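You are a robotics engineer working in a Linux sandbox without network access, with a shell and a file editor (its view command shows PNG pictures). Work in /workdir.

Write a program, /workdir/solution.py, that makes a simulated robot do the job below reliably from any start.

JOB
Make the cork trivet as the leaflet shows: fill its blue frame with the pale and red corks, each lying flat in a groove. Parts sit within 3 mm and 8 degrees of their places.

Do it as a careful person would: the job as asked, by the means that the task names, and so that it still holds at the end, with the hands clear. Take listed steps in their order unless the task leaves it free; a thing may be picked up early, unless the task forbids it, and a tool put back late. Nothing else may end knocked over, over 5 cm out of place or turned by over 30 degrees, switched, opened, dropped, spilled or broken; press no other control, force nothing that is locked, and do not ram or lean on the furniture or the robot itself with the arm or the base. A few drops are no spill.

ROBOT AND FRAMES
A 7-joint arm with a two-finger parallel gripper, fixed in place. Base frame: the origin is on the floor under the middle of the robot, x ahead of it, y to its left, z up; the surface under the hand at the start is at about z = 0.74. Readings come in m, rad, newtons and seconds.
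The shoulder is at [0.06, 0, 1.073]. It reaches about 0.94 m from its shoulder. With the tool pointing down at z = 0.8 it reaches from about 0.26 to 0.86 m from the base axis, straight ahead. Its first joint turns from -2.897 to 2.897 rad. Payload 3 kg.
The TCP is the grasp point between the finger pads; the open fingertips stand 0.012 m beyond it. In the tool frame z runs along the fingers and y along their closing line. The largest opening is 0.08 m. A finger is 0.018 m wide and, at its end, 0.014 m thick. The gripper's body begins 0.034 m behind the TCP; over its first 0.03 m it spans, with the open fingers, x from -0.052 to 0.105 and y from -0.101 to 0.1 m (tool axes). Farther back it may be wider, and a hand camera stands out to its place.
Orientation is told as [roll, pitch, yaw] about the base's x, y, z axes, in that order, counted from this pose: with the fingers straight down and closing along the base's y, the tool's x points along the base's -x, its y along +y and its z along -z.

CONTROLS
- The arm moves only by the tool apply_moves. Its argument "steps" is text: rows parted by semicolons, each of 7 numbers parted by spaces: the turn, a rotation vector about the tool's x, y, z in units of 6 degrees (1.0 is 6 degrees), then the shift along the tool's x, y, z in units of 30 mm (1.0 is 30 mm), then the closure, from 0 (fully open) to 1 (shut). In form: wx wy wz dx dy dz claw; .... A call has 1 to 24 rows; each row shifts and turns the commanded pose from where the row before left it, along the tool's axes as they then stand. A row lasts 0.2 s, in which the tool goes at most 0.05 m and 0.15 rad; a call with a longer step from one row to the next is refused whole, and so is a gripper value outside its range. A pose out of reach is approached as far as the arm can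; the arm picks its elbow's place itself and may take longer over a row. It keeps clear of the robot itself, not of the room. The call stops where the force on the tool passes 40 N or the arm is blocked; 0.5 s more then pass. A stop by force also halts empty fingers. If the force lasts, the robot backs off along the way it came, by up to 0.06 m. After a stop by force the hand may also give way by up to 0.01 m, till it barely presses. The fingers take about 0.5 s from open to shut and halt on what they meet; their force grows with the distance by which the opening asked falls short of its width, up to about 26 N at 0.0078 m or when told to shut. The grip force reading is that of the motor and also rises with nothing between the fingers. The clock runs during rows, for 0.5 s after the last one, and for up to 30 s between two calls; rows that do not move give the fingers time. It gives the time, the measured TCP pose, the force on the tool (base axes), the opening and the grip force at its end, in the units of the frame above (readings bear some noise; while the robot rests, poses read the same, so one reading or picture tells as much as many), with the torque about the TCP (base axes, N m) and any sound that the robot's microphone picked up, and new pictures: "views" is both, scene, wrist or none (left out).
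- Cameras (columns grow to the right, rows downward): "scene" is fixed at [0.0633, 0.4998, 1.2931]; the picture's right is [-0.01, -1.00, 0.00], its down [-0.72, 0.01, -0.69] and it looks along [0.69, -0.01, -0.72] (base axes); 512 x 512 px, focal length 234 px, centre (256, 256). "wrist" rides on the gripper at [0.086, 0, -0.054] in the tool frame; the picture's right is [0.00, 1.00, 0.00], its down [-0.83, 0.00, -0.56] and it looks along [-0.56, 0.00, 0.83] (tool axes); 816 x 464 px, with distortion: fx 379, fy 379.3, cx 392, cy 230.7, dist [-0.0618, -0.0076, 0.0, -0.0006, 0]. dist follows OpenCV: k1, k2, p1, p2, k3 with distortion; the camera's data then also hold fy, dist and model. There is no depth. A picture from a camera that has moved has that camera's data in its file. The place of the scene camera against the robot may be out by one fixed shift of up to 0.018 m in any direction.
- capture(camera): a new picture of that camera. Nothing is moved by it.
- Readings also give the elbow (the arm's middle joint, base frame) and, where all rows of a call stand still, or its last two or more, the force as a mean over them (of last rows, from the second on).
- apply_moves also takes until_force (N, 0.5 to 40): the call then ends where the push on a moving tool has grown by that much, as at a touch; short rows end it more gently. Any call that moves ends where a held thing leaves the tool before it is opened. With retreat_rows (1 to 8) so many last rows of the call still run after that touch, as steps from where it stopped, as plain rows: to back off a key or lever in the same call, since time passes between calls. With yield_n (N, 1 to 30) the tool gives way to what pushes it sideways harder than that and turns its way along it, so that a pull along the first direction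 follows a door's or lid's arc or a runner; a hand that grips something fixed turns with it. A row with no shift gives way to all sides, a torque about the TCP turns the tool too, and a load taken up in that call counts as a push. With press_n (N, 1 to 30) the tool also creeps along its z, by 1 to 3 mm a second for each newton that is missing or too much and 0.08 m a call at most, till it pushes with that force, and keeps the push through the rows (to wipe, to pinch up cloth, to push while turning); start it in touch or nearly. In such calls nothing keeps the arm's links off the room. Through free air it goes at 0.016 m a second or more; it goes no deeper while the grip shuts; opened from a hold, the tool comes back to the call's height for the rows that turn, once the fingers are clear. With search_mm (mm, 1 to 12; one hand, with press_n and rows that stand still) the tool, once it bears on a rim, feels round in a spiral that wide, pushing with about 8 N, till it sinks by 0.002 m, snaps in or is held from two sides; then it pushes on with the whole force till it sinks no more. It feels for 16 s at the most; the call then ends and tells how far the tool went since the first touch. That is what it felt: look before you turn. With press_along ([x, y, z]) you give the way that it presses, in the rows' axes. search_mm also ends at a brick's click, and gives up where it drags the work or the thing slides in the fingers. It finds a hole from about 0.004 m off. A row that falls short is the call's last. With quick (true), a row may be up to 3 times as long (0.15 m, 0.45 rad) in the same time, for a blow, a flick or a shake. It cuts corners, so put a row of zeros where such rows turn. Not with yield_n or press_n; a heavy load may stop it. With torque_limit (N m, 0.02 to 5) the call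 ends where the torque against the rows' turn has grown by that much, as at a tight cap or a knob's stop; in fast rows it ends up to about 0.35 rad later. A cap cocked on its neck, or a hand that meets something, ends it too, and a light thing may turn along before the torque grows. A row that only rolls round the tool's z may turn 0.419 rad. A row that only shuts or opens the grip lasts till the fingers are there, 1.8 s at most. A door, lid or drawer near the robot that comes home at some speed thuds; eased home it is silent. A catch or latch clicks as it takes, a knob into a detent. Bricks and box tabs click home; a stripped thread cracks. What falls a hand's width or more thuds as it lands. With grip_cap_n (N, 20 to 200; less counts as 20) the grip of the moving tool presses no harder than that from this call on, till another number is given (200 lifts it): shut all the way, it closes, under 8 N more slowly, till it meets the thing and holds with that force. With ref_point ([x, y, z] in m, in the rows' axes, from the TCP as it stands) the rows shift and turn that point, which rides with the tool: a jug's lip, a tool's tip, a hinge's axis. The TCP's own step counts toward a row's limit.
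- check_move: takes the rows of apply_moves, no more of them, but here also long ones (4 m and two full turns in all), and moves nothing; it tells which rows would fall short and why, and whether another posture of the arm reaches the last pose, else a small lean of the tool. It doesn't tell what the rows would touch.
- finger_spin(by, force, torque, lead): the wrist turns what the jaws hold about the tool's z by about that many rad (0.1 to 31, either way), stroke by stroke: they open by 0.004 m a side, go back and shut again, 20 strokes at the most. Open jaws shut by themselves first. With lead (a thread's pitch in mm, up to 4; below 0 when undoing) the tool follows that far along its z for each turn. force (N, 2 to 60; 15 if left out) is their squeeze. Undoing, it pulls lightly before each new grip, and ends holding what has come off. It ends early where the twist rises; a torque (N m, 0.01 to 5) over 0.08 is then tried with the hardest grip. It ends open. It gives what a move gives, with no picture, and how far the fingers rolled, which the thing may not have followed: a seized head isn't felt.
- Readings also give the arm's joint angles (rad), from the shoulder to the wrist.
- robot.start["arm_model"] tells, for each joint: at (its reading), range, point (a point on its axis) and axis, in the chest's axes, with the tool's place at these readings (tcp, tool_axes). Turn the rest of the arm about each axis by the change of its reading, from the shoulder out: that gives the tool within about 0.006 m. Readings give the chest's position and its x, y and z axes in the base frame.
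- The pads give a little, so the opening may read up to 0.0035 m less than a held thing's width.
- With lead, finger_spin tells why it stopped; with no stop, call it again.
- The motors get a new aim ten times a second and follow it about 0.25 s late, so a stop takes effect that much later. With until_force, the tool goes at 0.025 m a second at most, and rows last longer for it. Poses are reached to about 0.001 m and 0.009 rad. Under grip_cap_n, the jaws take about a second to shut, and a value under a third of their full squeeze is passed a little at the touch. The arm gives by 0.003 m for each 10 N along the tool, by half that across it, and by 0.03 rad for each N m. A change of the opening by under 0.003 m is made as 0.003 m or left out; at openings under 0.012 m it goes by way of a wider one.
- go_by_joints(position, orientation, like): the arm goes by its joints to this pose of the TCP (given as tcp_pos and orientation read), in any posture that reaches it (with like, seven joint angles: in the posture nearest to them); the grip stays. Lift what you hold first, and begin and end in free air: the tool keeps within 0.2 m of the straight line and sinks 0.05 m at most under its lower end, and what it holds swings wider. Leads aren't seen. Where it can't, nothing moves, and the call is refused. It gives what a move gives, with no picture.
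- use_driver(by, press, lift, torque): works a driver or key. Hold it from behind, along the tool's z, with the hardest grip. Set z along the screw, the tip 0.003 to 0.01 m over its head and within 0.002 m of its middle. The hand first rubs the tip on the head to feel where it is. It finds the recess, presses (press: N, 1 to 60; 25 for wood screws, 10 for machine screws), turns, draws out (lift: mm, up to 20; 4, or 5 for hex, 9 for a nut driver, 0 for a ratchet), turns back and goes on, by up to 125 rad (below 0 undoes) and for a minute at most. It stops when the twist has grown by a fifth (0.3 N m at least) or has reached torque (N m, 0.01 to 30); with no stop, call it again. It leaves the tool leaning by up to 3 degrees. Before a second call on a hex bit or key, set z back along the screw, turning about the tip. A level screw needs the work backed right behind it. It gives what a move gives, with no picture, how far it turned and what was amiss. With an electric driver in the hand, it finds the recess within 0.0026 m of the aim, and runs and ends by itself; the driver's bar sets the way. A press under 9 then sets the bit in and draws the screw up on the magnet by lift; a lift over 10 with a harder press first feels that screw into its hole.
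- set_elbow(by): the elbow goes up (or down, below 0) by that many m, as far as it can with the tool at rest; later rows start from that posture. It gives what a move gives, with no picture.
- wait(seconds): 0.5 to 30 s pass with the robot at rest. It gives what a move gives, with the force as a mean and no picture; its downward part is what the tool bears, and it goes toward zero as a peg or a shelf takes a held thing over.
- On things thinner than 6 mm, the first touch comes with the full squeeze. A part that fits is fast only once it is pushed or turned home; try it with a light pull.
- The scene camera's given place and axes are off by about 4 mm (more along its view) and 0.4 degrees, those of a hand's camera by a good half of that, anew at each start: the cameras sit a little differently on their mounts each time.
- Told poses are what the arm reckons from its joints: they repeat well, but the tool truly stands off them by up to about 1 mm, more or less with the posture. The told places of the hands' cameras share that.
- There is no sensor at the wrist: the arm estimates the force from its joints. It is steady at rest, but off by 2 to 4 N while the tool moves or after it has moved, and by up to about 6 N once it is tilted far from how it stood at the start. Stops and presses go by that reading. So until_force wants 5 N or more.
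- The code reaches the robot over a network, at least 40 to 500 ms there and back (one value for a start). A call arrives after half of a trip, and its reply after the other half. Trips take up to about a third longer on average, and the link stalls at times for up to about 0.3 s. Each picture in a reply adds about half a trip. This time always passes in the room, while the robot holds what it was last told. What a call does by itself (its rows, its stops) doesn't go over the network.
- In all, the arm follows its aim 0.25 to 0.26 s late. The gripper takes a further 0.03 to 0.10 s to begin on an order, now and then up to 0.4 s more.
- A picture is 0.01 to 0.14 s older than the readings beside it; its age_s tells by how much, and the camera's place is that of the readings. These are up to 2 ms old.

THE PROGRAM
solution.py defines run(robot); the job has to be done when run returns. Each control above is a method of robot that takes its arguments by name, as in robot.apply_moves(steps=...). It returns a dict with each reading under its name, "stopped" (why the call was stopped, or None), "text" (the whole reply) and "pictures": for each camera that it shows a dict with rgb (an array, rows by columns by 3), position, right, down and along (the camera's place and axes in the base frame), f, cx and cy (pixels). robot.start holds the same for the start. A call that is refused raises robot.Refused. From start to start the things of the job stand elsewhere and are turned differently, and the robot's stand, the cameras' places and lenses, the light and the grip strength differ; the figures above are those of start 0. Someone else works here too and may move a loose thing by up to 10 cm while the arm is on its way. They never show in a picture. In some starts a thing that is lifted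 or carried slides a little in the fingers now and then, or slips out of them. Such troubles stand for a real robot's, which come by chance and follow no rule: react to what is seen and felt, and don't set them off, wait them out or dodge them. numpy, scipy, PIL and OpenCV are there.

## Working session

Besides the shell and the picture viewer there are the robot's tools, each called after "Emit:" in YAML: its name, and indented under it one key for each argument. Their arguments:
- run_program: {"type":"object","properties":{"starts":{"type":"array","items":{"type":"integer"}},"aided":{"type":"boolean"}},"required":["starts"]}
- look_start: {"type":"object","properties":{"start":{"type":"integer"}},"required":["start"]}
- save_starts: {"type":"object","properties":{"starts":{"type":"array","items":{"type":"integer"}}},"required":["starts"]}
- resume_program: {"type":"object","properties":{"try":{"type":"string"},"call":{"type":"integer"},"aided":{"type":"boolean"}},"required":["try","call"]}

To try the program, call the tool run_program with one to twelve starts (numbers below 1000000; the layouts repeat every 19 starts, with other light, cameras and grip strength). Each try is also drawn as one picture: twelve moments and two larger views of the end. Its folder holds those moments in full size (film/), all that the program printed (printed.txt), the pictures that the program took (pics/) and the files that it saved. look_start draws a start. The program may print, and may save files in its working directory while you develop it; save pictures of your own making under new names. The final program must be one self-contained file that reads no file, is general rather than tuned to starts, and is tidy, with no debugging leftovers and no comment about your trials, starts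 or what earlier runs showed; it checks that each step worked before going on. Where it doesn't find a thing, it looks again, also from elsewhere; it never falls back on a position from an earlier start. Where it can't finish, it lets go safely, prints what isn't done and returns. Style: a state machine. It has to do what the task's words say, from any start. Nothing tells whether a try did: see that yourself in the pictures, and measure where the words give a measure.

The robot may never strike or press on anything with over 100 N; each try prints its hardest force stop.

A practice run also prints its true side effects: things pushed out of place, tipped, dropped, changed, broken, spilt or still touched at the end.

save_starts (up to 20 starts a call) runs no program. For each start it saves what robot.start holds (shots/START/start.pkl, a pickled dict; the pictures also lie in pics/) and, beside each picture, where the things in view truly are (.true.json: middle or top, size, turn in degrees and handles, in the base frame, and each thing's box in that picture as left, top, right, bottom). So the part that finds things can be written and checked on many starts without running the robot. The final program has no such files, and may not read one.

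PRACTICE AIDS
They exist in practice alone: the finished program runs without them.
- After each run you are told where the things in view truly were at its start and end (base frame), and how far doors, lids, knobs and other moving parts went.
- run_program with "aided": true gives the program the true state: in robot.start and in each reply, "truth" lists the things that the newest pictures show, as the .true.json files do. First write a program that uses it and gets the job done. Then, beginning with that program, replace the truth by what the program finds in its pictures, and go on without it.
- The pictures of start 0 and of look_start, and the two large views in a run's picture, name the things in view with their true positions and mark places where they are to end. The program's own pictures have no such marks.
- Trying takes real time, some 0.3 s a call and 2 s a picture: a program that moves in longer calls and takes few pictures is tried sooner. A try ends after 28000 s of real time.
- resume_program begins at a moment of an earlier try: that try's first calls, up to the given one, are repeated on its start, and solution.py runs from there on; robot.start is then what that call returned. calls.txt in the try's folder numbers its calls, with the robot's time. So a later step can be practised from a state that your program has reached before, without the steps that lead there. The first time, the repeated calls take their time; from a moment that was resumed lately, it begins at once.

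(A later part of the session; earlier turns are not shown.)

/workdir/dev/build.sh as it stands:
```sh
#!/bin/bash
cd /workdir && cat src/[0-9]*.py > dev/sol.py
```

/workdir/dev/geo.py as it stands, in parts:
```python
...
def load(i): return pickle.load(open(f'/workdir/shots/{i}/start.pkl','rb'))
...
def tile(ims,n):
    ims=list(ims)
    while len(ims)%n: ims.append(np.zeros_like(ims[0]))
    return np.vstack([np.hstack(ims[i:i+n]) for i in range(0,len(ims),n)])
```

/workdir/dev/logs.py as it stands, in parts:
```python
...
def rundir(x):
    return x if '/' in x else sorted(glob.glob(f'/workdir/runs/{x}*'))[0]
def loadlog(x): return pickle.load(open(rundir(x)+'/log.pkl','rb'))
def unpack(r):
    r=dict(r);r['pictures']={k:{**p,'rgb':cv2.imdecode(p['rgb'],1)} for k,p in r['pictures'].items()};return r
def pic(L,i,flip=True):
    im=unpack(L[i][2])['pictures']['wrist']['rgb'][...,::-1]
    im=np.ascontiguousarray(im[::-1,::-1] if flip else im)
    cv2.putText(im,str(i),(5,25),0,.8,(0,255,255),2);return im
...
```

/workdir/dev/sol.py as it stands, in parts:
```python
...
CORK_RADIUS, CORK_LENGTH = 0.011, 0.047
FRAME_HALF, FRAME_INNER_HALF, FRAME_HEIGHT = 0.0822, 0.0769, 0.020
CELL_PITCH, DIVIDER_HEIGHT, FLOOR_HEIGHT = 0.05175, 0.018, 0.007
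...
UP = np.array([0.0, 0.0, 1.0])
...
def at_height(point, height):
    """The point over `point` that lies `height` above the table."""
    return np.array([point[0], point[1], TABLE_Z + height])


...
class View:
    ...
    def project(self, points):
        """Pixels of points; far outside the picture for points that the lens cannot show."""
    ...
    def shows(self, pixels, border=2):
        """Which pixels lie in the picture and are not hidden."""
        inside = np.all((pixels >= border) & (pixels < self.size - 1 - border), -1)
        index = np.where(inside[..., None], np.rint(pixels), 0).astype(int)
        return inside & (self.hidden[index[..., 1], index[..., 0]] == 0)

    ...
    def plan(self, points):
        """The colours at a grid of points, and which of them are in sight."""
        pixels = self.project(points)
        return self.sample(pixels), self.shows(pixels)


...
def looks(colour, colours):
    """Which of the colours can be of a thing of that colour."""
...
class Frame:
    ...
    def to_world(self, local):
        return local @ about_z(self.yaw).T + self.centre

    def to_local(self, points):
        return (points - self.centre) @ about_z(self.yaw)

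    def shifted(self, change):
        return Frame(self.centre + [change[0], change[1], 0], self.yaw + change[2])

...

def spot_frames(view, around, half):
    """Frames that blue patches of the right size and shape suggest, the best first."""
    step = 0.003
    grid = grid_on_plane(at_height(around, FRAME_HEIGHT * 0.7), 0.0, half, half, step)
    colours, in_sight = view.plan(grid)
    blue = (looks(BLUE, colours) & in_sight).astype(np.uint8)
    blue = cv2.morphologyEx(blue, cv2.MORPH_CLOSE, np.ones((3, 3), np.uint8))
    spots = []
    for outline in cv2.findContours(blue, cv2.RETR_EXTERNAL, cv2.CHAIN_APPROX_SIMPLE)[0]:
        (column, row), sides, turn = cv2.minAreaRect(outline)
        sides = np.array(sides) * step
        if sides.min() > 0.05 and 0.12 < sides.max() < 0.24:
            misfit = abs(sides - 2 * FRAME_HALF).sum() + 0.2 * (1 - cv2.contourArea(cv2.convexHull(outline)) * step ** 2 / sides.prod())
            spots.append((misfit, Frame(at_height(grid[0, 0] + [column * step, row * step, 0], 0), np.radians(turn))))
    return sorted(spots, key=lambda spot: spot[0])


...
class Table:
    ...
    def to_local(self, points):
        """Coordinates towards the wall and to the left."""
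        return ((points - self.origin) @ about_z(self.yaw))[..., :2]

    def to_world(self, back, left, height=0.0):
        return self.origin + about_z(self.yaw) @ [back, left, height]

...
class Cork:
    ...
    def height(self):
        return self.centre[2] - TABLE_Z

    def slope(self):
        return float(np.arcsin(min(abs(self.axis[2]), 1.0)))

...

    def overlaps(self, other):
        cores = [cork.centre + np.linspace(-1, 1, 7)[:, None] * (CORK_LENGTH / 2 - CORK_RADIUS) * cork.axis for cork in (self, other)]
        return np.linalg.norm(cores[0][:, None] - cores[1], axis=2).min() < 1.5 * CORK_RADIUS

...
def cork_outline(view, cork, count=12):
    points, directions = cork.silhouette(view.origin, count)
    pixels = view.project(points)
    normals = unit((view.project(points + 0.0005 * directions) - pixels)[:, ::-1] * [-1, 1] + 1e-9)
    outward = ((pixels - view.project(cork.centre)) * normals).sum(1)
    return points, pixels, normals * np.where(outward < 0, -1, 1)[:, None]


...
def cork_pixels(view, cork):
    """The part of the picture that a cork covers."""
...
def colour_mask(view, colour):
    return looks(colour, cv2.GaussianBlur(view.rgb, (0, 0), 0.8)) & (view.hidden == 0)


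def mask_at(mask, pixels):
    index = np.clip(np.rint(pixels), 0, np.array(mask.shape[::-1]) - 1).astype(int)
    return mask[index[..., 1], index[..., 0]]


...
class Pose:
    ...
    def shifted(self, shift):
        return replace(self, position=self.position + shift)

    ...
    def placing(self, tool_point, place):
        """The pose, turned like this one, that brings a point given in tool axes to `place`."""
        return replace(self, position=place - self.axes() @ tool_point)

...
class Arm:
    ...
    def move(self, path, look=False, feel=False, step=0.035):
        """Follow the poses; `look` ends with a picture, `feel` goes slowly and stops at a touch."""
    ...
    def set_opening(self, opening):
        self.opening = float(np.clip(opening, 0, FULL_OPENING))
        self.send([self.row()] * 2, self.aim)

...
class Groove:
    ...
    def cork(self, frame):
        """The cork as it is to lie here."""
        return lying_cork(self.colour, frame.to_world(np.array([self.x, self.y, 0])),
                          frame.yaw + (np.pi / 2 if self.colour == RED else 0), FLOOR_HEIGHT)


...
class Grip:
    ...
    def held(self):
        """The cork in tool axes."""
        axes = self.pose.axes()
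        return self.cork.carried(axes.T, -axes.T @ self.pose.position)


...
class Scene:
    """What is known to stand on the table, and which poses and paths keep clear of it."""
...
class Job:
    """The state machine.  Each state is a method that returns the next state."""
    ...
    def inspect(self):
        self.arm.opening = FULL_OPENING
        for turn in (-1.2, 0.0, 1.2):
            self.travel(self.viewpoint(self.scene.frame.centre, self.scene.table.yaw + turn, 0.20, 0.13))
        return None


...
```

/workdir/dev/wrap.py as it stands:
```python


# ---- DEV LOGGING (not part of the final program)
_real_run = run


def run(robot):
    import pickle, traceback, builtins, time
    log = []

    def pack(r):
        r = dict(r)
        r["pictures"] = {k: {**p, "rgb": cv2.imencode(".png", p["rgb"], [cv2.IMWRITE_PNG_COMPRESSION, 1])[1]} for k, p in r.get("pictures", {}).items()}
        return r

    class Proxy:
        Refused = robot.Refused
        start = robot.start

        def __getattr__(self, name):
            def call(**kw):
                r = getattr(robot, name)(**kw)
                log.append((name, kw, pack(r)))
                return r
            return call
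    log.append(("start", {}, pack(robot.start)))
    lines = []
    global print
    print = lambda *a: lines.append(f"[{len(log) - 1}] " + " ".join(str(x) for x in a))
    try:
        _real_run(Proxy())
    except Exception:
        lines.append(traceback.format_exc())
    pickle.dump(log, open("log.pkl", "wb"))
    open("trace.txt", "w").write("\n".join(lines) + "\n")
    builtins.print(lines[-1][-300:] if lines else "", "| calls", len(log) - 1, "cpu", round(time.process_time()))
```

Emit:
run_program:
  starts: [4,5,8]
  aided: true

```text
start 4: the program ran to its end; ended at 370 s after 174 calls; force stops 0; side effects: none; picture: runs/008_start4/film.png
truly, at the start (base frame, m): trivet frame middle [0.443, 0.398, 0.75], turned 138.0 degrees; pale cork middle [0.608, 0.326, 0.751], turned 57.0 degrees; pale cork middle [0.515, 0.211, 0.751], turned 43.0 degrees; pale cork middle [0.327, 0.594, 0.751], turned -113.0 degrees; pale cork middle [0.584, 0.157, 0.751], turned -113.0 degrees; pale cork middle [0.378, 0.525, 0.751], turned -126.0 degrees; pale cork middle [0.636, 0.216, 0.751], turned 58.0 degrees; pale cork middle [0.776, 0.27, 0.751], turned 19.0 degrees; pale cork middle [0.655, 0.072, 0.751], turned -125.0 degrees; pale cork middle [0.706, 0.141, 0.751], turned -11.0 degrees; pale cork middle [0.264, 0.543, 0.751], turned -174.0 degrees; red cork middle [0.193, 0.618, 0.751], turned 52.0 degrees; red cork middle [0.317, 0.452, 0.751], turned -139.0 degrees; red cork middle [0.537, 0.267, 0.751], turned 78.0 degrees; red cork middle [0.338, 0.497, 0.751], turned 26.0 degrees; red cork middle [0.272, 0.716, 0.751], turned 59.0 degrees
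truly, at the end (base frame, m): trivet frame middle [0.443, 0.398, 0.75], turned 138.0 degrees; pale cork middle [0.455, 0.334, 0.758], turned -132.0 degrees; pale cork middle [0.525, 0.411, 0.758], turned 106.0 degrees; pale cork middle [0.431, 0.461, 0.758], turned 48.0 degrees; pale cork middle [0.435, 0.389, 0.758], turned 48.0 degrees; pale cork middle [0.448, 0.481, 0.758], turned 107.0 degrees; pale cork middle [0.508, 0.392, 0.758], turned 48.0 degrees; pale cork middle [0.438, 0.316, 0.758], turned 48.0 degrees; pale cork middle [0.361, 0.385, 0.758], turned 108.0 degrees; pale cork middle [0.378, 0.404, 0.758], turned -132.0 degrees; pale cork middle [0.452, 0.408, 0.758], turned 48.0 degrees; red cork middle [0.491, 0.354, 0.758], turned -42.0 degrees; red cork middle [0.395, 0.441, 0.758], turned 133.0 degrees; red cork middle [0.488, 0.427, 0.758], turned -43.0 degrees; red cork middle [0.415, 0.424, 0.758], turned -42.0 degrees; red cork middle [0.471, 0.372, 0.758], turned 133.0 degrees
[169] lay 7 True None 7.3 [-0.2  0.1 -0.3] | calls 174 cpu 27

start 5: the program ran to its end; ended at 374 s after 174 calls; force stops 0; side effects: none; picture: runs/008_start5/film.png
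truly, at the start (base frame, m): trivet frame middle [0.565, 0.267, 0.75], turned -152.0 degrees; pale cork middle [0.72, 0.198, 0.751], turned 52.0 degrees; pale cork middle [0.619, 0.099, 0.751], turned 64.0 degrees; pale cork middle [0.447, 0.504, 0.751], turned -126.0 degrees; pale cork middle [0.664, 0.035, 0.751], turned -100.0 degrees; pale cork middle [0.507, 0.459, 0.751], turned -134.0 degrees; pale cork middle [0.732, 0.114, 0.751], turned 28.0 degrees; pale cork middle [0.873, 0.132, 0.751], turned 45.0 degrees; pale cork middle [0.778, -0.036, 0.751], turned -126.0 degrees; pale cork middle [0.836, 0.038, 0.751], turned 5.0 degrees; pale cork middle [0.386, 0.47, 0.751], turned -151.0 degrees; red cork middle [0.334, 0.52, 0.751], turned 64.0 degrees; red cork middle [0.371, 0.337, 0.751], turned -156.0 degrees; red cork middle [0.671, 0.164, 0.751], turned 61.0 degrees; red cork middle [0.472, 0.388, 0.751], turned 0.0 degrees; red cork middle [0.463, 0.566, 0.751], turned 20.0 degrees
truly, at the end (base frame, m): trivet frame middle [0.565, 0.267, 0.75], turned -152.0 degrees; pale cork middle [0.501, 0.277, 0.758], turned 33.0 degrees; pale cork middle [0.581, 0.347, 0.758], turned 118.0 degrees; pale cork middle [0.489, 0.3, 0.758], turned -62.0 degrees; pale cork middle [0.571, 0.256, 0.758], turned 33.0 degrees; pale cork middle [0.641, 0.234, 0.758], turned 118.0 degrees; pale cork middle [0.593, 0.326, 0.758], turned 33.0 degrees; pale cork middle [0.629, 0.256, 0.758], turned 118.0 degrees; pale cork middle [0.549, 0.187, 0.758], turned 118.0 degrees; pale cork middle [0.559, 0.278, 0.758], turned -62.0 degrees; pale cork middle [0.537, 0.209, 0.758], turned 118.0 degrees; red cork middle [0.508, 0.237, 0.758], turned -152.0 degrees; red cork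 middle [0.529, 0.307, 0.758], turned -152.0 degrees; red cork middle [0.53, 0.249, 0.758], turned -152.0 degrees; red cork middle [0.552, 0.319, 0.758], turned -152.0 degrees; red cork middle [0.578, 0.215, 0.758], turned -152.0 degrees
[169] lay 7 True None 7.3 [-0.9 -0.8 -0.2] | calls 174 cpu 27

start 8: the program ran to its end; ended at 452 s after 174 calls; force stops 0; side effects: none; picture: runs/008_start8/film.png
truly, at the start (base frame, m): trivet frame middle [0.483, 0.363, 0.75], turned -60.0 degrees; pale cork middle [0.669, 0.285, 0.751], turned 45.0 degrees; pale cork middle [0.54, 0.195, 0.751], turned 58.0 degrees; pale cork middle [0.362, 0.57, 0.751], turned -145.0 degrees; pale cork middle [0.622, 0.137, 0.751], turned -148.0 degrees; pale cork middle [0.407, 0.511, 0.751], turned -146.0 degrees; pale cork middle [0.675, 0.176, 0.751], turned 47.0 degrees; pale cork middle [0.843, 0.232, 0.751], turned 19.0 degrees; pale cork middle [0.681, 0.055, 0.751], turned -100.0 degrees; pale cork middle [0.817, 0.158, 0.751], turned 54.0 degrees; pale cork middle [0.315, 0.512, 0.751], turned -164.0 degrees; red cork middle [0.234, 0.619, 0.751], turned 48.0 degrees; red cork middle [0.331, 0.413, 0.751], turned -121.0 degrees; red cork middle [0.628, 0.231, 0.751], turned 31.0 degrees; red cork middle [0.373, 0.462, 0.751], turned 26.0 degrees; red cork middle [0.303, 0.658, 0.751], turned 27.0 degrees
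truly, at the end (base frame, m): trivet frame middle [0.483, 0.363, 0.75], turned -60.0 degrees; pale cork middle [0.472, 0.356, 0.758], turned -150.0 degrees; pale cork middle [0.564, 0.35, 0.758], turned -150.0 degrees; pale cork middle [0.492, 0.428, 0.758], turned 30.0 degrees; pale cork middle [0.542, 0.337, 0.758], turned -150.0 degrees; pale cork middle [0.513, 0.44, 0.758], turned 51.0 degrees; pale cork middle [0.423, 0.389, 0.758], turned -150.0 degrees; pale cork middle [0.453, 0.286, 0.758], turned -150.0 degrees; pale cork middle [0.474, 0.299, 0.758], turned -150.0 degrees; pale cork middle [0.401, 0.376, 0.758], turned 51.0 degrees; pale cork middle [0.494, 0.369, 0.758], turned -150.0 degrees; red cork middle [0.444, 0.327, 0.758], turned -60.0 degrees; red cork middle [0.522, 0.4, 0.758], turned 98.0 degrees; red cork middle [0.464, 0.398, 0.758], turned -60.0 degrees; red cork middle [0.535, 0.377, 0.758], turned 51.0 degrees; red cork middle [0.432, 0.348, 0.758], turned -60.0 degrees
[169] lay 7 True None 7.3 [-0.3  0.2 -1.1] | calls 174 cpu 26
```

```bash
cd /workdir; for s in 4 5 8; do grep -v "gap 0.04" runs/008_start$s/trace.txt | grep -v "grip ends\|aim\|lay . True" | cut -c1-170; done; grep "aim\|lay" runs/008_start5/trace.txt | cut -c1-100 | paste - - 
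```

```text
[8] calibration 0.40024721571558197
[8] corks Counter({'pale': 10, 'red': 8})
[24] lay 2 False stopped in row 8: the force on the tool changed by as much as was asked; the commanded pose now lies on the row's line, as far along as the tool got 0.8 
[45] grip sides red [0.5375 0.2665 0.751 ] [-12.   0.  -0.] moved [ 1.2 -0.3  0. ] 4.9
[48] gap 0.0206
[54] grip sides red [0.1936 0.513  0.751 ] [147.   0.   0.] moved [-0.4  0.2  0. ] 5.1
[57] gap 0.0206
[144] grip sides pale [0.7762 0.2703 0.751 ] [109. -10.   0.] moved [-1.6  0.3  0. ] 5.2
[147] gap 0.021
[8] calibration 0.3243872626551577
[8] corks Counter({'pale': 10, 'red': 8})
[27] grip sides pale [0.6191 0.0991 0.751 ] [-26.   0.  -0.] moved [ 0.3 -0.4  0. ] 4.8
[30] gap 0.0207
[36] grip sides pale [0.7323 0.1131 0.751 ] [-61.   0.  -0.] moved [-1.   0.2  0. ] 4.9
[39] gap 0.0211
[8] calibration 0.5120597473547399
[8] corks Counter({'pale': 10, 'red': 8})
[45] grip sides red [0.3732 0.4627 0.751 ] [116.   0.   0.] moved [0. 0. 0.] 6.6
[48] gap 0.0208
[54] grip sides red [0.3304 0.4142 0.751 ] [148.   0.   0.] moved [0.5 0.3 0. ] 5.0
[57] gap 0.0208
[14] aim [ 0.3  0.  -0. ] 0.81 0.65 frame [-0.   0.7  0. ] 0.03 1.0	[15] lay 2 True None 0.8 [ 0.4 -0.   0.8]
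[23] aim [ 0.9 -0.  -0.2] 0.91 0.67 frame [-0.2  1.1  0. ] 0.24 1.0	[24] lay 2 True None 0.8 [-0.3  0.6 -0.1]
[32] aim [-0.6 -0.  -0. ] 0.69 0.33 frame [ 0.6 -0.   0. ] 0.06 1.02	[33] lay 2 True None 6.3 [0.8 0.9 1.6]
[41] aim [-1.4 -0.  -0.1] 0.79 0.29 frame [ 0.4 -0.2  0. ] -0.07 1.0	[42] lay 2 True None 15.8 [-1.   0.  -0.2]
[50] aim [-0.5  0.  -0.3] 0.83 0.62 frame [ 0.5 -0.2  0. ] 0.08 0.86	[51] lay 3 True None 0.8 [ 0.5  0.4 -0.6]
[59] aim [-0.4  0.  -0.2] 0.58 0.65 frame [ 0.4 -0.1  0. ] -0.05 0.75	[60] lay 3 True None 0.8 [ 0.6 -0.1  0.5]
[68] aim [-1.1  0.  -0.1] 0.28 0.67 frame [-0.3  1.   0. ] 0.02 0.73	[69] lay 4 True None 0.8 [-0.3 -0.  -0. ]
[78] aim [-0.9 -0.  -0.6] 0.75 0.67 frame [ 0.7 -0.6  0. ] -0.05 0.83	[79] lay 4 True None 0.8 [ 0.1 -0.5 -0.4]
[87] aim [ 0.3 -0.  -0.2] 0.87 0.62 frame [0.8 0.5 0. ] 0.06 0.91	[88] lay 5 True None 7.8 [-0.1  0.1 -0.3]
[96] aim [ 0.7  0.  -0.2] 0.88 0.67 frame [1.4 0.8 0. ] 0.08 1.14	[97] lay 5 True None 7.8 [-0.6  0.1 -0.1]
[105] aim [ 0.5 -0.   0. ] 0.79 0.5 frame [0.3 0.2 0. ] 0.05 0.84	[106] lay 5 True None 7.3 [0.5 1.  1.7]
[114] aim [-2.4 -0.  -0.3] 0.75 0.67 frame [0.5 0.2 0. ] -0.01 0.88	[115] lay 5 True None 7.8 [ 0.5 -0.4 -0.7]
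[123] aim [-1.   0.  -0.3] 0.84 0.67 frame [-0.1 -0.3  0. ] 0.22 0.89	[124] lay 6 True None 0.8 [ 0.5  0.4 -0.4]
[132] aim [ 0.4  0.  -0.3] 0.87 0.62 frame [-0.3 -0.1  0. ] 0.21 0.97	[133] lay 6 True None 0.8 [ 0.1  0.4 -0. ]
[141] aim [-0.   0.   0.1] 0.81 0.67 frame [ 0.4 -0.6  0. ] 0.04 0.55	[142] lay 6 True None 0.8 [ 0.3 -0.3 -0.8]
[150] aim [-1.   0.   0.1] 0.81 0.67 frame [ 0.7 -0.8  0. ] 0.01 0.74	[151] lay 6 True None 0.8 [-0.3 -0.2 -0.2]
[159] aim [ 0.5 -0.   0.2] 0.75 0.67 frame [-0.1 -0.4  0. ] 0.3 0.59	[160] lay 7 True None 7.3 [ 0.4  0.1 -0. ]
[168] aim [ 0.2  0.  -0.1] 0.81 0.65 frame [-0.5 -0.2  0. ] 0.18 0.64	[169] lay 7 True None 7.3 [-0.9 -0.8 -0.2]
```

View /workdir/runs/008_start4/film.png

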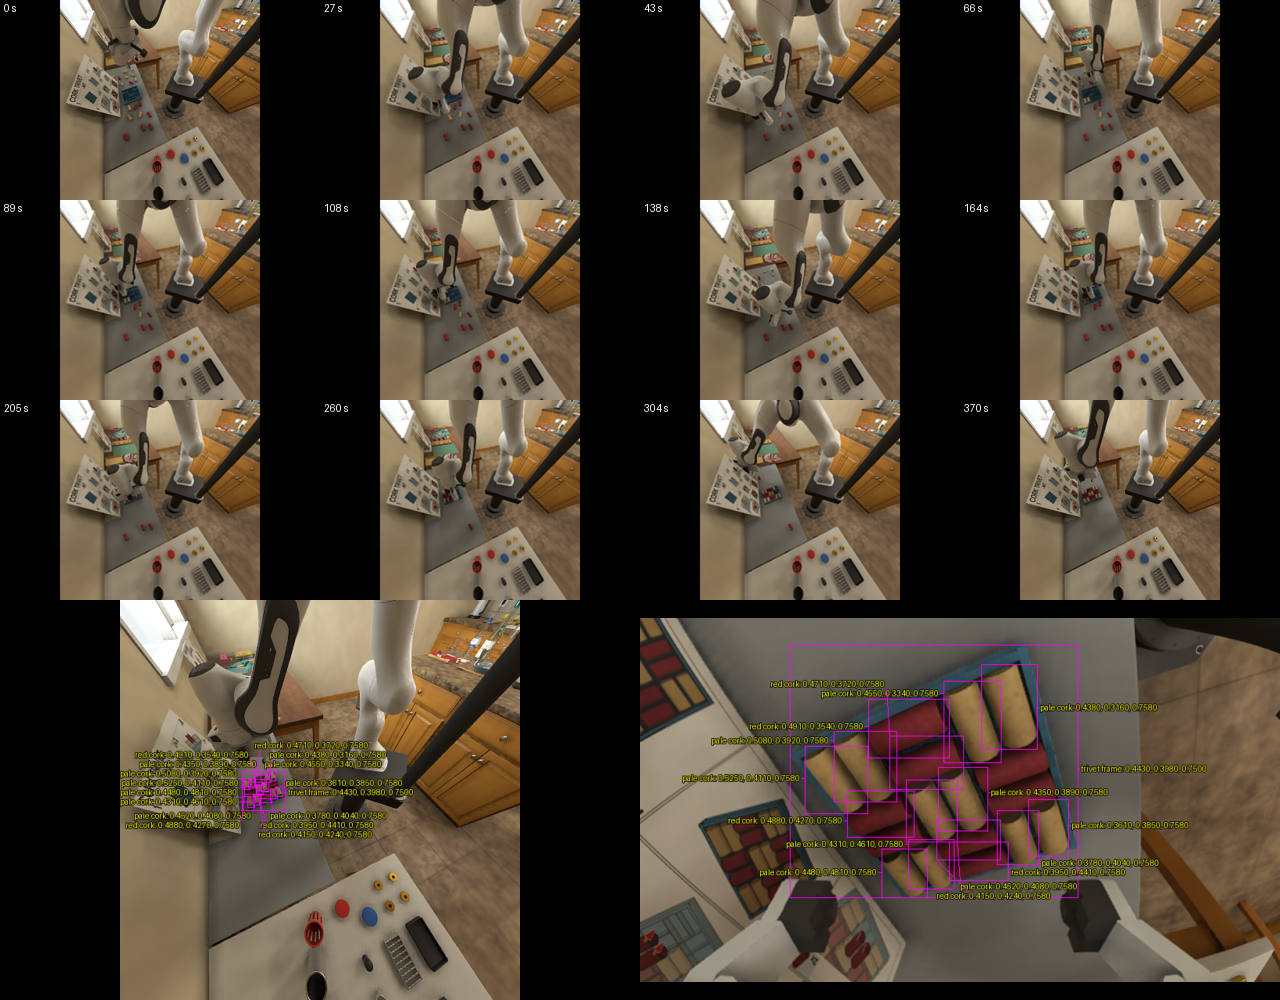

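```bash
cd /workdir && cat > dev/faults1.py <<'EOF'


# ---- DEV: deliberate faults, for pictures of them
class Faulty(Job):
    n = 0

    def lay(self):
        scene, arm = self.scene, self.arm
        rng = np.random.default_rng(int(self.robot.start["tcp_pos"][0] * 1e4) + self.n)
        stop = {1: 12, 3: 7, 7: 13, 16: 10}[min((1, 3, 7, 16), key=lambda k: abs({1: .43 + .22, 3: .36 + .32, 7: .22 + .40, 16: .51 + .09}[k] - sum(self.robot.start["tcp_pos"][:2])))]
        self.fault = False
        axis = self.groove.cork(scene.frame).axis
        if self.n >= stop:
            self.fault = True
            k = self.n - stop
            spot = scene.frame.to_world(np.array([[0.0, 0.0, 0], [-0.06, 0.02, 0], [0.075, -0.03, 0], [0.0, -0.085, 0]][k % 4]) + rng.uniform(-.012, .012, 3) * [1, 1, 0])
            pose = arm.pose()
            goal = pose.placing(self.held.centre, at_height(spot, 0.056))
            goal = replace(goal, yaw=goal.yaw + rng.uniform(-.3, .3))
            arm.move([pose.shifted(UP * 0.025), goal.shifted(UP * 0.02), goal])
            arm.set_opening(0.07)
            arm.move([goal.shifted(UP * 0.04)], look=True)
            print("FAULT drop")
            self.last = k == 3
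            return self.check
        self.last = False
        if self.n in (1, 3, 5, 7, 9, 11):
            self.fault = True
            shift = rng.choice([-1, 1]) * rng.uniform(0.003, 0.007)
            self.lay_pose = self.lay_pose.shifted(axis * shift)
            print("FAULT shift", self.n, round(shift * 1000, 1))
        return super().lay()

    def check(self):
        if self.fault:
            self.inspect()
        self.n += 1
        return None if self.last else super().check()


def run(robot):
    Faulty(robot).run()
EOF
cat dev/sol.py dev/faults1.py dev/wrap.py > solution.py
```

```text
(no output)
```

Emit:
run_program:
  starts: [1,3,7]
  aided: true

```text
start 1: the program ran to its end; ended at 432 s after 192 calls; force stops 0; side effects: none; picture: runs/009_start1/film.png
truly, at the start (base frame, m): trivet frame middle [0.545, 0.394, 0.75], turned 136.0 degrees; pale cork middle [0.709, 0.323, 0.751], turned 57.0 degrees; pale cork middle [0.61, 0.227, 0.751], turned 58.0 degrees; pale cork middle [0.379, 0.608, 0.751], turned -112.0 degrees; pale cork middle [0.57, 0.194, 0.751], turned -137.0 degrees; pale cork middle [0.477, 0.565, 0.751], turned -108.0 degrees; pale cork middle [0.694, 0.233, 0.751], turned 61.0 degrees; pale cork middle [0.864, 0.278, 0.751], turned 14.0 degrees; pale cork middle [0.667, 0.117, 0.751], turned -93.0 degrees; pale cork middle [0.849, 0.216, 0.751], turned 58.0 degrees; pale cork middle [0.359, 0.544, 0.751], turned -150.0 degrees; red cork middle [0.363, 0.714, 0.751], turned 61.0 degrees; red cork middle [0.42, 0.333, 0.751], turned -161.0 degrees; red cork middle [0.625, 0.283, 0.751], turned 64.0 degrees; red cork middle [0.375, 0.425, 0.751], turned -4.0 degrees; red cork middle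 [0.315, 0.642, 0.751], turned 43.0 degrees
truly, at the end (base frame, m): trivet frame middle [0.545, 0.394, 0.75], turned 136.0 degrees; pale cork middle [0.536, 0.386, 0.758], turned 47.0 degrees; pale cork middle [0.534, 0.459, 0.758], turned -134.0 degrees; pale cork middle [0.543, 0.396, 0.776], turned -133.0 degrees; pale cork middle [0.627, 0.406, 0.758], turned 46.0 degrees; pale cork middle [0.425, 0.287, 0.751], turned -142.0 degrees; pale cork middle [0.609, 0.387, 0.758], turned 47.0 degrees; pale cork middle [0.588, 0.304, 0.763], turned 168.0 degrees; pale cork middle [0.553, 0.404, 0.758], turned -134.0 degrees; pale cork middle [0.524, 0.449, 0.78], turned -147.0 degrees; pale cork middle [0.551, 0.477, 0.758], turned -134.0 degrees; red cork middle [0.363, 0.714, 0.751], turned 61.0 degrees; red cork middle [0.517, 0.422, 0.758], turned 137.0 degrees; red cork middle [0.589, 0.423, 0.758], turned 136.0 degrees; red cork middle [0.571, 0.441, 0.758], turned -125.0 degrees; red cork middle [0.567, 0.366, 0.764], turned -82.0 degrees
[189] FAULT drop | calls 192 cpu 34

start 3: the simulator could not run this start; take another

start 7: the program ran to its end; ended at 501 s after 196 calls; force stops 0; side effects: trivet red on the floor; picture: runs/009_start7/film.png
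truly, at the start (base frame, m): trivet frame middle [0.513, 0.372, 0.75], turned -45.0 degrees; pale cork middle [0.682, 0.321, 0.751], turned 13.0 degrees; pale cork middle [0.557, 0.218, 0.751], turned 59.0 degrees; pale cork middle [0.385, 0.59, 0.751], turned -113.0 degrees; pale cork middle [0.654, 0.186, 0.751], turned -153.0 degrees; pale cork middle [0.447, 0.555, 0.751], turned -128.0 degrees; pale cork middle [0.802, 0.283, 0.751], turned 33.0 degrees; pale cork middle [0.833, 0.221, 0.751], turned 6.0 degrees; pale cork middle [0.677, 0.081, 0.751], turned -141.0 degrees; pale cork middle [0.774, 0.114, 0.751], turned 49.0 degrees; pale cork middle [0.348, 0.537, 0.751], turned -146.0 degrees; red cork middle [0.287, 0.615, 0.751], turned 29.0 degrees; red cork middle [0.386, 0.443, 0.751], turned -135.0 degrees; red cork middle [0.607, 0.259, 0.751], turned 57.0 degrees; red cork middle [0.436, 0.476, 0.751], turned 20.0 degrees; red cork middle [0.396, 0.676, 0.751], turned 21.0 degrees
truly, at the end (base frame, m): trivet frame middle [0.513, 0.372, 0.75], turned -45.0 degrees; pale cork middle [0.52, 0.368, 0.778], turned 45.0 degrees; pale cork middle [0.503, 0.436, 0.758], turned -139.0 degrees; pale cork middle [0.522, 0.38, 0.758], turned 52.0 degrees; pale cork middle [0.595, 0.381, 0.758], turned -134.0 degrees; pale cork middle [0.503, 0.364, 0.763], turned 132.0 degrees; pale cork middle [0.531, 0.296, 0.767], turned -8.0 degrees; pale cork middle [0.428, 0.475, 0.751], turned -82.0 degrees; pale cork middle [0.577, 0.363, 0.758], turned 45.0 degrees; pale cork middle [0.449, 0.381, 0.758], turned 45.0 degrees; pale cork middle [0.521, 0.453, 0.758], turned -139.0 degrees; red cork middle [0.58, 0.099, 0.011], turned 45.0 degrees; red cork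 middle [0.485, 0.398, 0.758], turned -45.0 degrees; red cork middle [0.542, 0.418, 0.764], turned 45.0 degrees; red cork middle [0.558, 0.399, 0.758], turned -45.0 degrees; red cork middle [0.396, 0.676, 0.751], turned 21.0 degrees
[193] FAULT drop | calls 196 cpu 29
```

```bash
cd /workdir && grep -A1 "FAULT\|interr" runs/009_start1/trace.txt | cut -c1-60 | tr '\n' '|'; echo; grep -A1 "FAULT\|interr" runs/009_start7/trace.txt | cut -c1-60| tr '\n' '|'; python3 - <<'EOF'
import sys; sys.path.insert(0,'/workdir/dev')
from logs import *
ims=[]
for r in ('009_start1','009_start7'):
    L=loadlog(r);I=[i for i,x in enumerate(L) if x[2]['pictures']]
    ims+=[pic(L,i)[60:464,150:700] for i in I[-3:]]
cv2.imwrite('/workdir/my/a.png',tile(ims,3))
EOF
```

```text
[23] FAULT shift 1 5.5|[24] lay 2 False stopped in row 8: the force on the tool cha|--|[44] FAULT shift 3 3.7|[45] lay 2 False stopped in row 7: the force on the tool cha|--|[65] FAULT shift 5 3.5|[66] lay 3 True None 15.3 [1. 1. 2.]|--|[86] FAULT shift 7 -4.9|[87] lay 4 False stopped in row 8: the force on the tool cha|--|[107] FAULT shift 9 -4.4|[108] lay 5 False stopped in row 8: the force on the tool ch|--|[129] FAULT shift 11 -6.3|[130] lay 5 False stopped in row 8: the force on the tool ch|--|[144] FAULT drop|[148] grip ends pale [0.8484 0.2151 0.751 ] [58.  0. 12.] mo|--|[156] FAULT drop|[160] grip ends pale [0.8637 0.2769 0.751 ] [15.  0. 22.] mo|--|[168] FAULT drop|[172] grip skew pale [0.4768 0.5639 0.751 ] [71.  0. 27.] mo|--|[189] FAULT drop|
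[23] FAULT shift 1 5.9|[24] lay 2 False stopped in row 8: the force on the tool cha|--|[44] FAULT shift 3 3.6|[45] lay 2 False stopped in row 7: the force on the tool cha|--|[65] FAULT shift 5 4.5|[66] lay 3 False stopped in row 6: the force on the tool cha|--|[86] FAULT shift 7 -5.6|[87] lay 4 False stopped in row 8: the force on the tool cha|--|[107] FAULT shift 9 3.8|[108] lay 5 False stopped in row 8: the force on the tool ch|--|[129] FAULT shift 11 5.7|[130] lay 5 False stopped in row 8: the force on the tool ch|--|[155] FAULT drop|[159] grip sides pale [0.8329 0.22   0.751 ] [ 96. -10.   0.|--|[168] FAULT drop|[172] grip sides pale [0.8016 0.2828 0.751 ] [123. -10.   0.|--|[181] FAULT drop|[185] grip ends red [0.2864 0.6145 0.751 ] [29.  0.  0.] mov|--|[193] FAULT drop|
```

View /workdir/my/a.png

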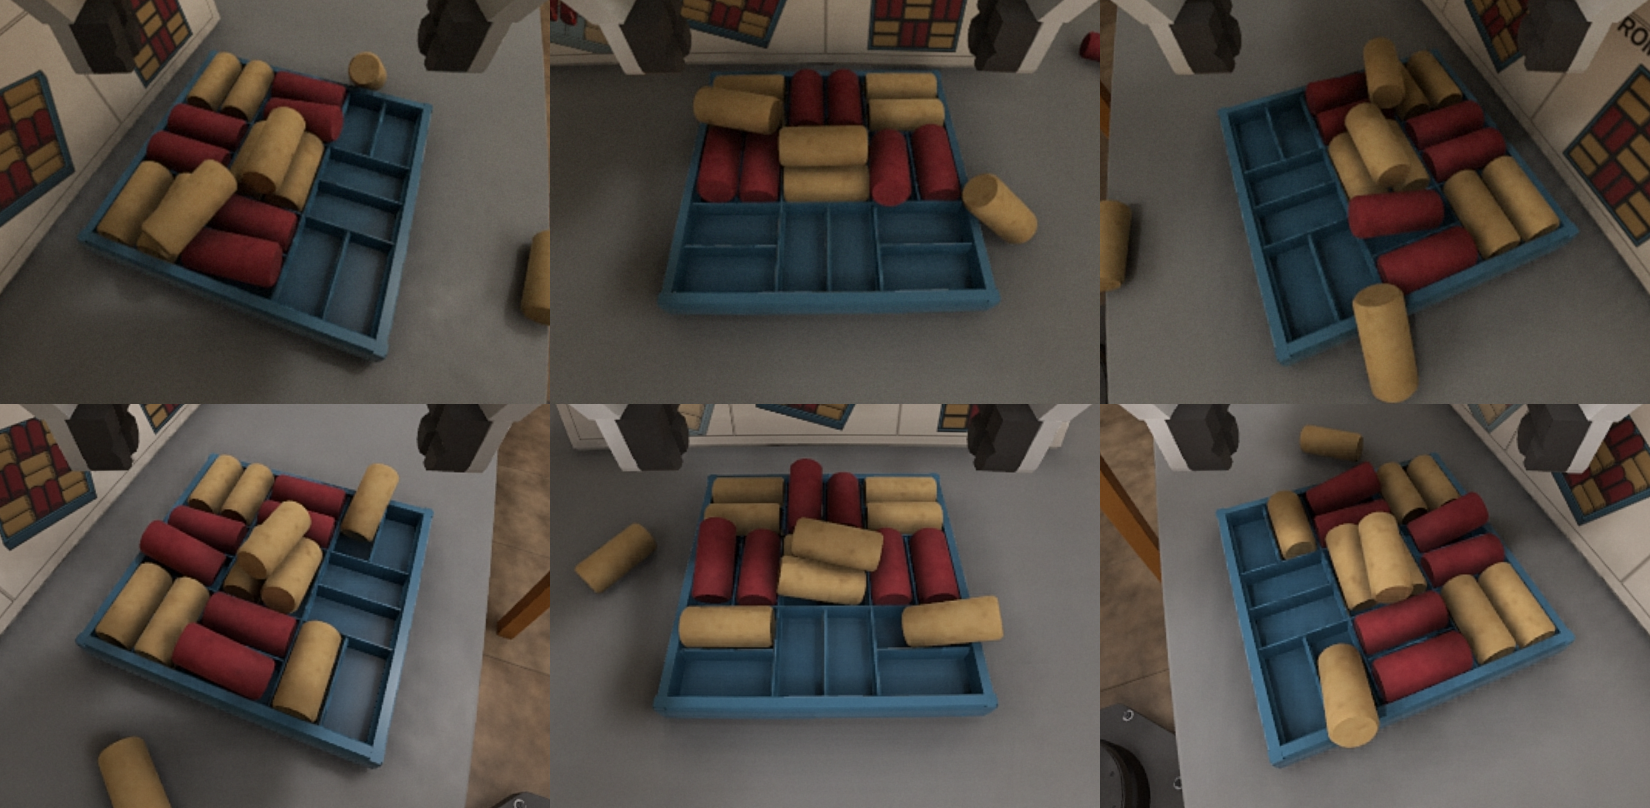

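```bash
cd /workdir && python3 - <<'EOF'
def sub(path,a,b,n=1):
    s=open(path).read();assert s.count(a)>=1,(path,a);open(path,'w').write(s.replace(a,b,n))
sub('src/50_corks.py','''    def overlaps(''','''    def contains(self, points):
        along = (points - self.centre) @ self.axis
        return (abs(along) < CORK_LENGTH / 2) & (((points - self.centre) ** 2).sum(-1) - along ** 2 < CORK_RADIUS ** 2)

    def overlaps(''')
EOF
cat > src/55_block.py <<'EOF'
# ---------------------------------------------------------------- corks astray on the frame

class Block:
    """The space on and round the frame, cut into small cells that are judged in several views."""
    STEP = 0.002
    LOW, HIGH = np.array([-0.126, -0.126, 0.0]), np.array([0.126, 0.126, 0.064])

    def __init__(self, views, frame):
        self.views, self.frame = views, frame
        ticks = [np.arange(low, high + self.STEP / 2, self.STEP) for low, high in zip(self.LOW, self.HIGH)]
        local = np.stack(np.meshgrid(*ticks, indexing="ij"), -1)
        self.cells = frame.to_world(local)
        self.walls = local[..., 2] <= frame_relief(local[:, :, :1, :2])
        self.pixels = [view.project(self.cells).astype(np.float32) for view in views]
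        self.shown = [view.shows(pixels) for view, pixels in zip(views, self.pixels)]

    def index(self, points):
        return (self.frame.to_local(points) - self.LOW) / self.STEP

    def solid(self, corks):
        solid = self.walls.copy()
        for cork in corks:
            near = tuple(slice(max(int(k) - 14, 0), max(int(k) + 15, 0)) for k in self.index(cork.centre))
            solid[near] |= cork.contains(self.cells[near])
        return solid

    def unshaded(self, view, solid):
        """Which cells nothing solid hides from the camera, worked out layer by layer from the top."""
        x, y, z = self.index(view.origin)
        light = np.ones(solid.shape, np.float32)
        for layer in range(solid.shape[2] - 2, -1, -1):
            spread = (z - layer) / (z - layer - 1)
            rays = np.array([[spread, 0, y * (1 - spread)], [0, spread, x * (1 - spread)]])
            above = light[..., layer + 1] * ~solid[..., layer + 1]
            light[..., layer] = cv2.warpAffine(above, rays, above.shape, borderValue=1)
        return light > 0.75

    def worth(self, colour, known):
        """For each cell, how much speaks for a further cork of that colour there, or against it."""
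        solid = self.solid(known)
        against, unexplained = np.zeros(solid.shape), np.zeros(solid.shape)
        for view, pixels, shown in zip(self.views, self.pixels, self.shown):
            explained = np.zeros(view.hidden.shape, np.uint8)
            for cork in known:
                if cork.colour == colour:
                    explained |= cork_pixels(view, cork)
            seen, coloured = shown & self.unshaded(view, solid), mask_at(colour_mask(view, colour), pixels)
            against += seen & ~coloured
            unexplained += seen & coloured & (mask_at(cv2.dilate(explained, np.ones((5, 5), np.uint8)), pixels) == 0)
        return np.where(solid, -2.0, np.where(against > 0, -0.5 - against / 2, unexplained / len(self.views)))

    def further_cork(self, colour, known):
        """The cork of that colour that best explains what the known corks do not, and how well."""
        worth = self.worth(colour, known)
        seeds = self.cells[worth > 0.3]
        if len(seeds) < 60:
            return None, 0.0
        along, radius, angle = (a.ravel() for a in np.meshgrid(np.linspace(-0.47, 0.47, 14) * CORK_LENGTH,
                                                               np.array([0.45, 0.9]) * CORK_RADIUS, np.arange(9) * 2 * np.pi / 9))
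        body = np.column_stack([along, radius * np.cos(angle + 100 * along), radius * np.sin(angle + 100 * along)])
        dice = np.random.default_rng(0)
        trials = np.column_stack([seeds[dice.integers(len(seeds), size=3000)], dice.uniform(0, np.pi, 3000), dice.normal(0, 0.3, 3000)])
        for spread in (1.0, 0.7, 0.45, 0.3, 0.15, 0.08, 0.0):
            axes = Rotation.from_euler("ZY", trials[:, 3:]).as_matrix()
            points = trials[:, None, :3] + body @ axes.transpose(0, 2, 1)
            scores = map_coordinates(worth, np.moveaxis(self.index(points), -1, 0), order=1, cval=-1.0).mean(1)
            order = np.argsort(3 * trials[:, 2] - scores)[:30]
            cork, score = Cork(colour, trials[order[0], :3], axes[order[0], :, 0]), float(scores[order[0]])
            changes = dice.normal(size=(900, 5)) * spread * [0.005, 0.005, 0.004, 0.3, 0.2]
            trials = np.concatenate([trials[order], np.repeat(trials[order], 30, 0) + changes])
        return cork, score


EOF
python3 - <<'EOF'
def sub(path,a,b,n=1):
    s=open(path).read();assert s.count(a)>=1,(path,a);open(path,'w').write(s.replace(a,b,n))
sub('/workdir/src/30_frame.py','''def spot_frames(''','''def frame_relief(local):
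    """Height of the empty frame over places given in its own axes."""
    cell = np.clip(np.rint(local / CELL_PITCH), -1, 1)
    x, y = np.moveaxis(abs(local - cell * CELL_PITCH), -1, 0)
    across = np.where(cell.sum(-1) % 2 == 0, y, x)
    on_divider = (across < 0.0011) | (np.maximum(x, y) > CELL_PITCH / 2 - 0.0011)
    rim = abs(local).max(-1)
    return np.select([rim > FRAME_HALF, rim > FRAME_INNER_HALF, on_divider], [0.0, FRAME_HEIGHT, DIVIDER_HEIGHT], FLOOR_HEIGHT)


def spot_frames(''')
EOF
cat > dev/setup.py <<'EOF'
"""Rebuild camera/scene of a logged run (cached)."""
from logs import *
import sol as S, os
class Replay:
    class Refused(Exception): pass
    class End(Exception): pass
    def __init__(self,L,strict=True): self.L=L;self.i=0;self.start=unpack(L[0][2]);self.strict=strict
    def __getattr__(self,name):
        def call(**kw):
            self.i+=1
            if self.i>=len(self.L): raise Replay.End('end of log')
            if self.strict and self.L[self.i][1]!=kw: raise Replay.End(f'differs at {self.i}')
            return unpack(self.L[self.i][2])
        return call
def setup(x):
    L=loadlog(x);c=rundir(x)+'/setup.pkl'
    if not os.path.exists(c):
        S.print=lambda *a:None
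        rb=Replay(L,False);j=S.Job(rb);st=j.find_frame
        while j.scene is None: st=st()
        pickle.dump((j.camera,j.scene.frame,j.scene.leaflet,j.scene.table),open(c,'wb'));del S.print
    cam,f,lf,tb=pickle.load(open(c,'rb'))
    j=S.Job(Replay(L,False));j.camera=cam;j.scene=S.Scene(j.arm,f,lf,tb)
    return L,j
def tcorks(r): return [t for t in r.get('truth',[]) if 'cork' in t['name']]
def draw(v,corks,col=(0,255,0)):
    im=(v.rgb*1.3).clip(0,255).astype('uint8')[...,::-1].copy()
    for c in corks:
        for p in S.cork_outline(v,c)[1]: cv2.circle(im,tuple(np.rint(p).astype(int).tolist()),1,col,-1)
    return np.ascontiguousarray(im[::-1,::-1])
EOF
cat > dev/t_block.py <<'EOF'
from setup import *
import time
ims=[]
for run in ('009_start1','009_start7','008_start8'):
    L,j=setup(run);sc=j.scene
    I=[i for i,x in enumerate(L) if x[2]['pictures'] and i>9 and abs(x[2]['tcp_pos'][2]-.886)<.003]
    for k in range(0,len(I)-2,3):
        t0=time.time();V=[j.view(unpack(L[i][2])) for i in I[k:k+3]];T=tcorks(L[I[k+1]][2])
        known=[]
        for g in sc.grooves:
            c=g.cork(sc.frame);t=min(T,key=lambda t:np.linalg.norm(c.centre-t['centre']));d=np.linalg.norm(c.centre-t['centre'])
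            top=c.centre+S.UP*.011+np.linspace(-.02,.02,9)[:,None]*c.axis
            sh=np.mean([S.looks(S.BLUE,v.plan(top[None])[0]).mean() for v in V])
            if d<.003 or (d>.015 and sh<.1 and g.colour=='red'): known.append(c)
        B=S.Block(V,sc.frame);out=[];found=[]
        for it in range(6):
            c,s=max((B.further_cork(col,known+found) for col in ('pale','red')),key=lambda x:x[1])
            if s<.02: out.append(f'({s:.2f})');break
            t=min(T,key=lambda t:np.linalg.norm(c.centre-t['centre']))
            out.append(f"{c.colour[0]} s{s:.2f} h{c.height()*1e3:.0f} e{np.linalg.norm(c.centre-t['centre'])*1e3:.1f} sl{np.degrees(c.slope()):.0f}/{abs(90-t['tilt'])};");found.append(c)
        print(run,I[k],len(known),' '.join(out),round(time.time()-t0,1))
    if '009' in run: ims+=[draw(v,found)[60:464,150:700] for v in V]
cv2.imwrite('/workdir/my/a.png',tile(ims,3))
EOF
dev/build.sh; cd dev; python3 t_block.py
```

```text
009_start1 27 1 p s0.78 h23 e1.6 sl16/15; (-0.09) 1.2
009_start1 48 2 p s0.77 h23 e1.8 sl14/15; p s0.71 h23 e1.5 sl11/17; (-0.15) 1.6
009_start1 69 4 p s0.82 h22 e1.0 sl5/10; p s0.66 h22 e1.1 sl7/12; (-0.23) 1.7
009_start1 90 5 p s0.88 h23 e0.6 sl17/15; p s0.83 h21 e1.3 sl8/10; p s0.67 h22 e1.4 sl8/12; (-0.20) 2.2
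009_start1 111 8 p s0.89 h23 e1.4 sl19/14; p s0.67 h23 e1.6 sl5/12; (-0.35) 1.7
009_start1 133 11 r s0.67 h24 e1.4 sl13/16; (-0.34) 1.2
009_start1 145 11 r s0.20 h31 e8.5 sl3/16; p s0.13 h38 e2.5 sl0/0; (-0.30) 1.7
009_start1 157 11 p s0.18 h41 e1.6 sl1/3; r s0.18 h31 e8.4 sl13/16; p s0.13 h39 e3.8 sl0/0; (-0.44) 2.3
009_start1 169 11 p s0.89 h23 e1.8 sl46/44; r s0.21 h30 e13.1 sl77/16; p s0.19 h40 e1.8 sl3/3; p s0.12 h39 e3.5 sl1/0; (0.02) 2.8
009_start1 190 11 p s0.89 h23 e1.6 sl45/44; p s0.19 h40 e1.4 sl1/3; r s0.17 h31 e9.4 sl6/16; p s0.10 h39 e3.8 sl5/0; (0.00) 2.5
009_start7 27 1 p s0.77 h23 e0.6 sl16/15; r s0.06 h14 e13.7 sl89/0; (-0.20) 1.5
009_start7 48 2 p s0.75 h22 e0.9 sl16/15; p s0.74 h23 e1.7 sl18/18; r s0.02 h15 e13.8 sl74/0; (-0.24) 1.9
009_start7 69 5 r s0.86 h24 e1.1 sl18/18; (-0.26) 0.9
009_start7 90 6 p s0.86 h23 e0.9 sl19/15; r s0.83 h23 e0.9 sl14/18; (-0.27) 1.3
009_start7 111 8 p s0.87 h22 e1.2 sl17/15; r s0.81 h25 e1.2 sl21/18; (-0.30) 1.3
009_start7 133 10 p s0.87 h24 e1.5 sl16/15; r s0.83 h24 e0.7 sl18/18; (-0.30) 1.5
009_start7 156 11 p s0.88 h22 e1.1 sl15/15; r s0.62 h27 e3.0 sl2/18; p s0.20 h43 e8.7 sl30/5; (-0.31) 2.1
009_start7 169 11 p s0.89 h23 e0.5 sl12/15; r s0.63 h29 e5.6 sl4/18; p s0.19 h39 e1.9 sl3/5; (-0.18) 2.1
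009_start7 182 11 p s0.88 h23 e0.3 sl12/15; p s0.88 h26 e1.6 sl26/26; r s0.61 h28 e4.9 sl7/18; p s0.20 h38 e1.1 sl5/5; (-0.17) 2.6
009_start7 194 11 p s0.90 h26 e1.5 sl26/26; p s0.89 h23 e0.6 sl14/15; r s0.61 h27 e3.2 sl16/18; p s0.19 h38 e0.8 sl7/5; (-0.20) 2.5
008_start8 172 18 (0.00) 0.5
```

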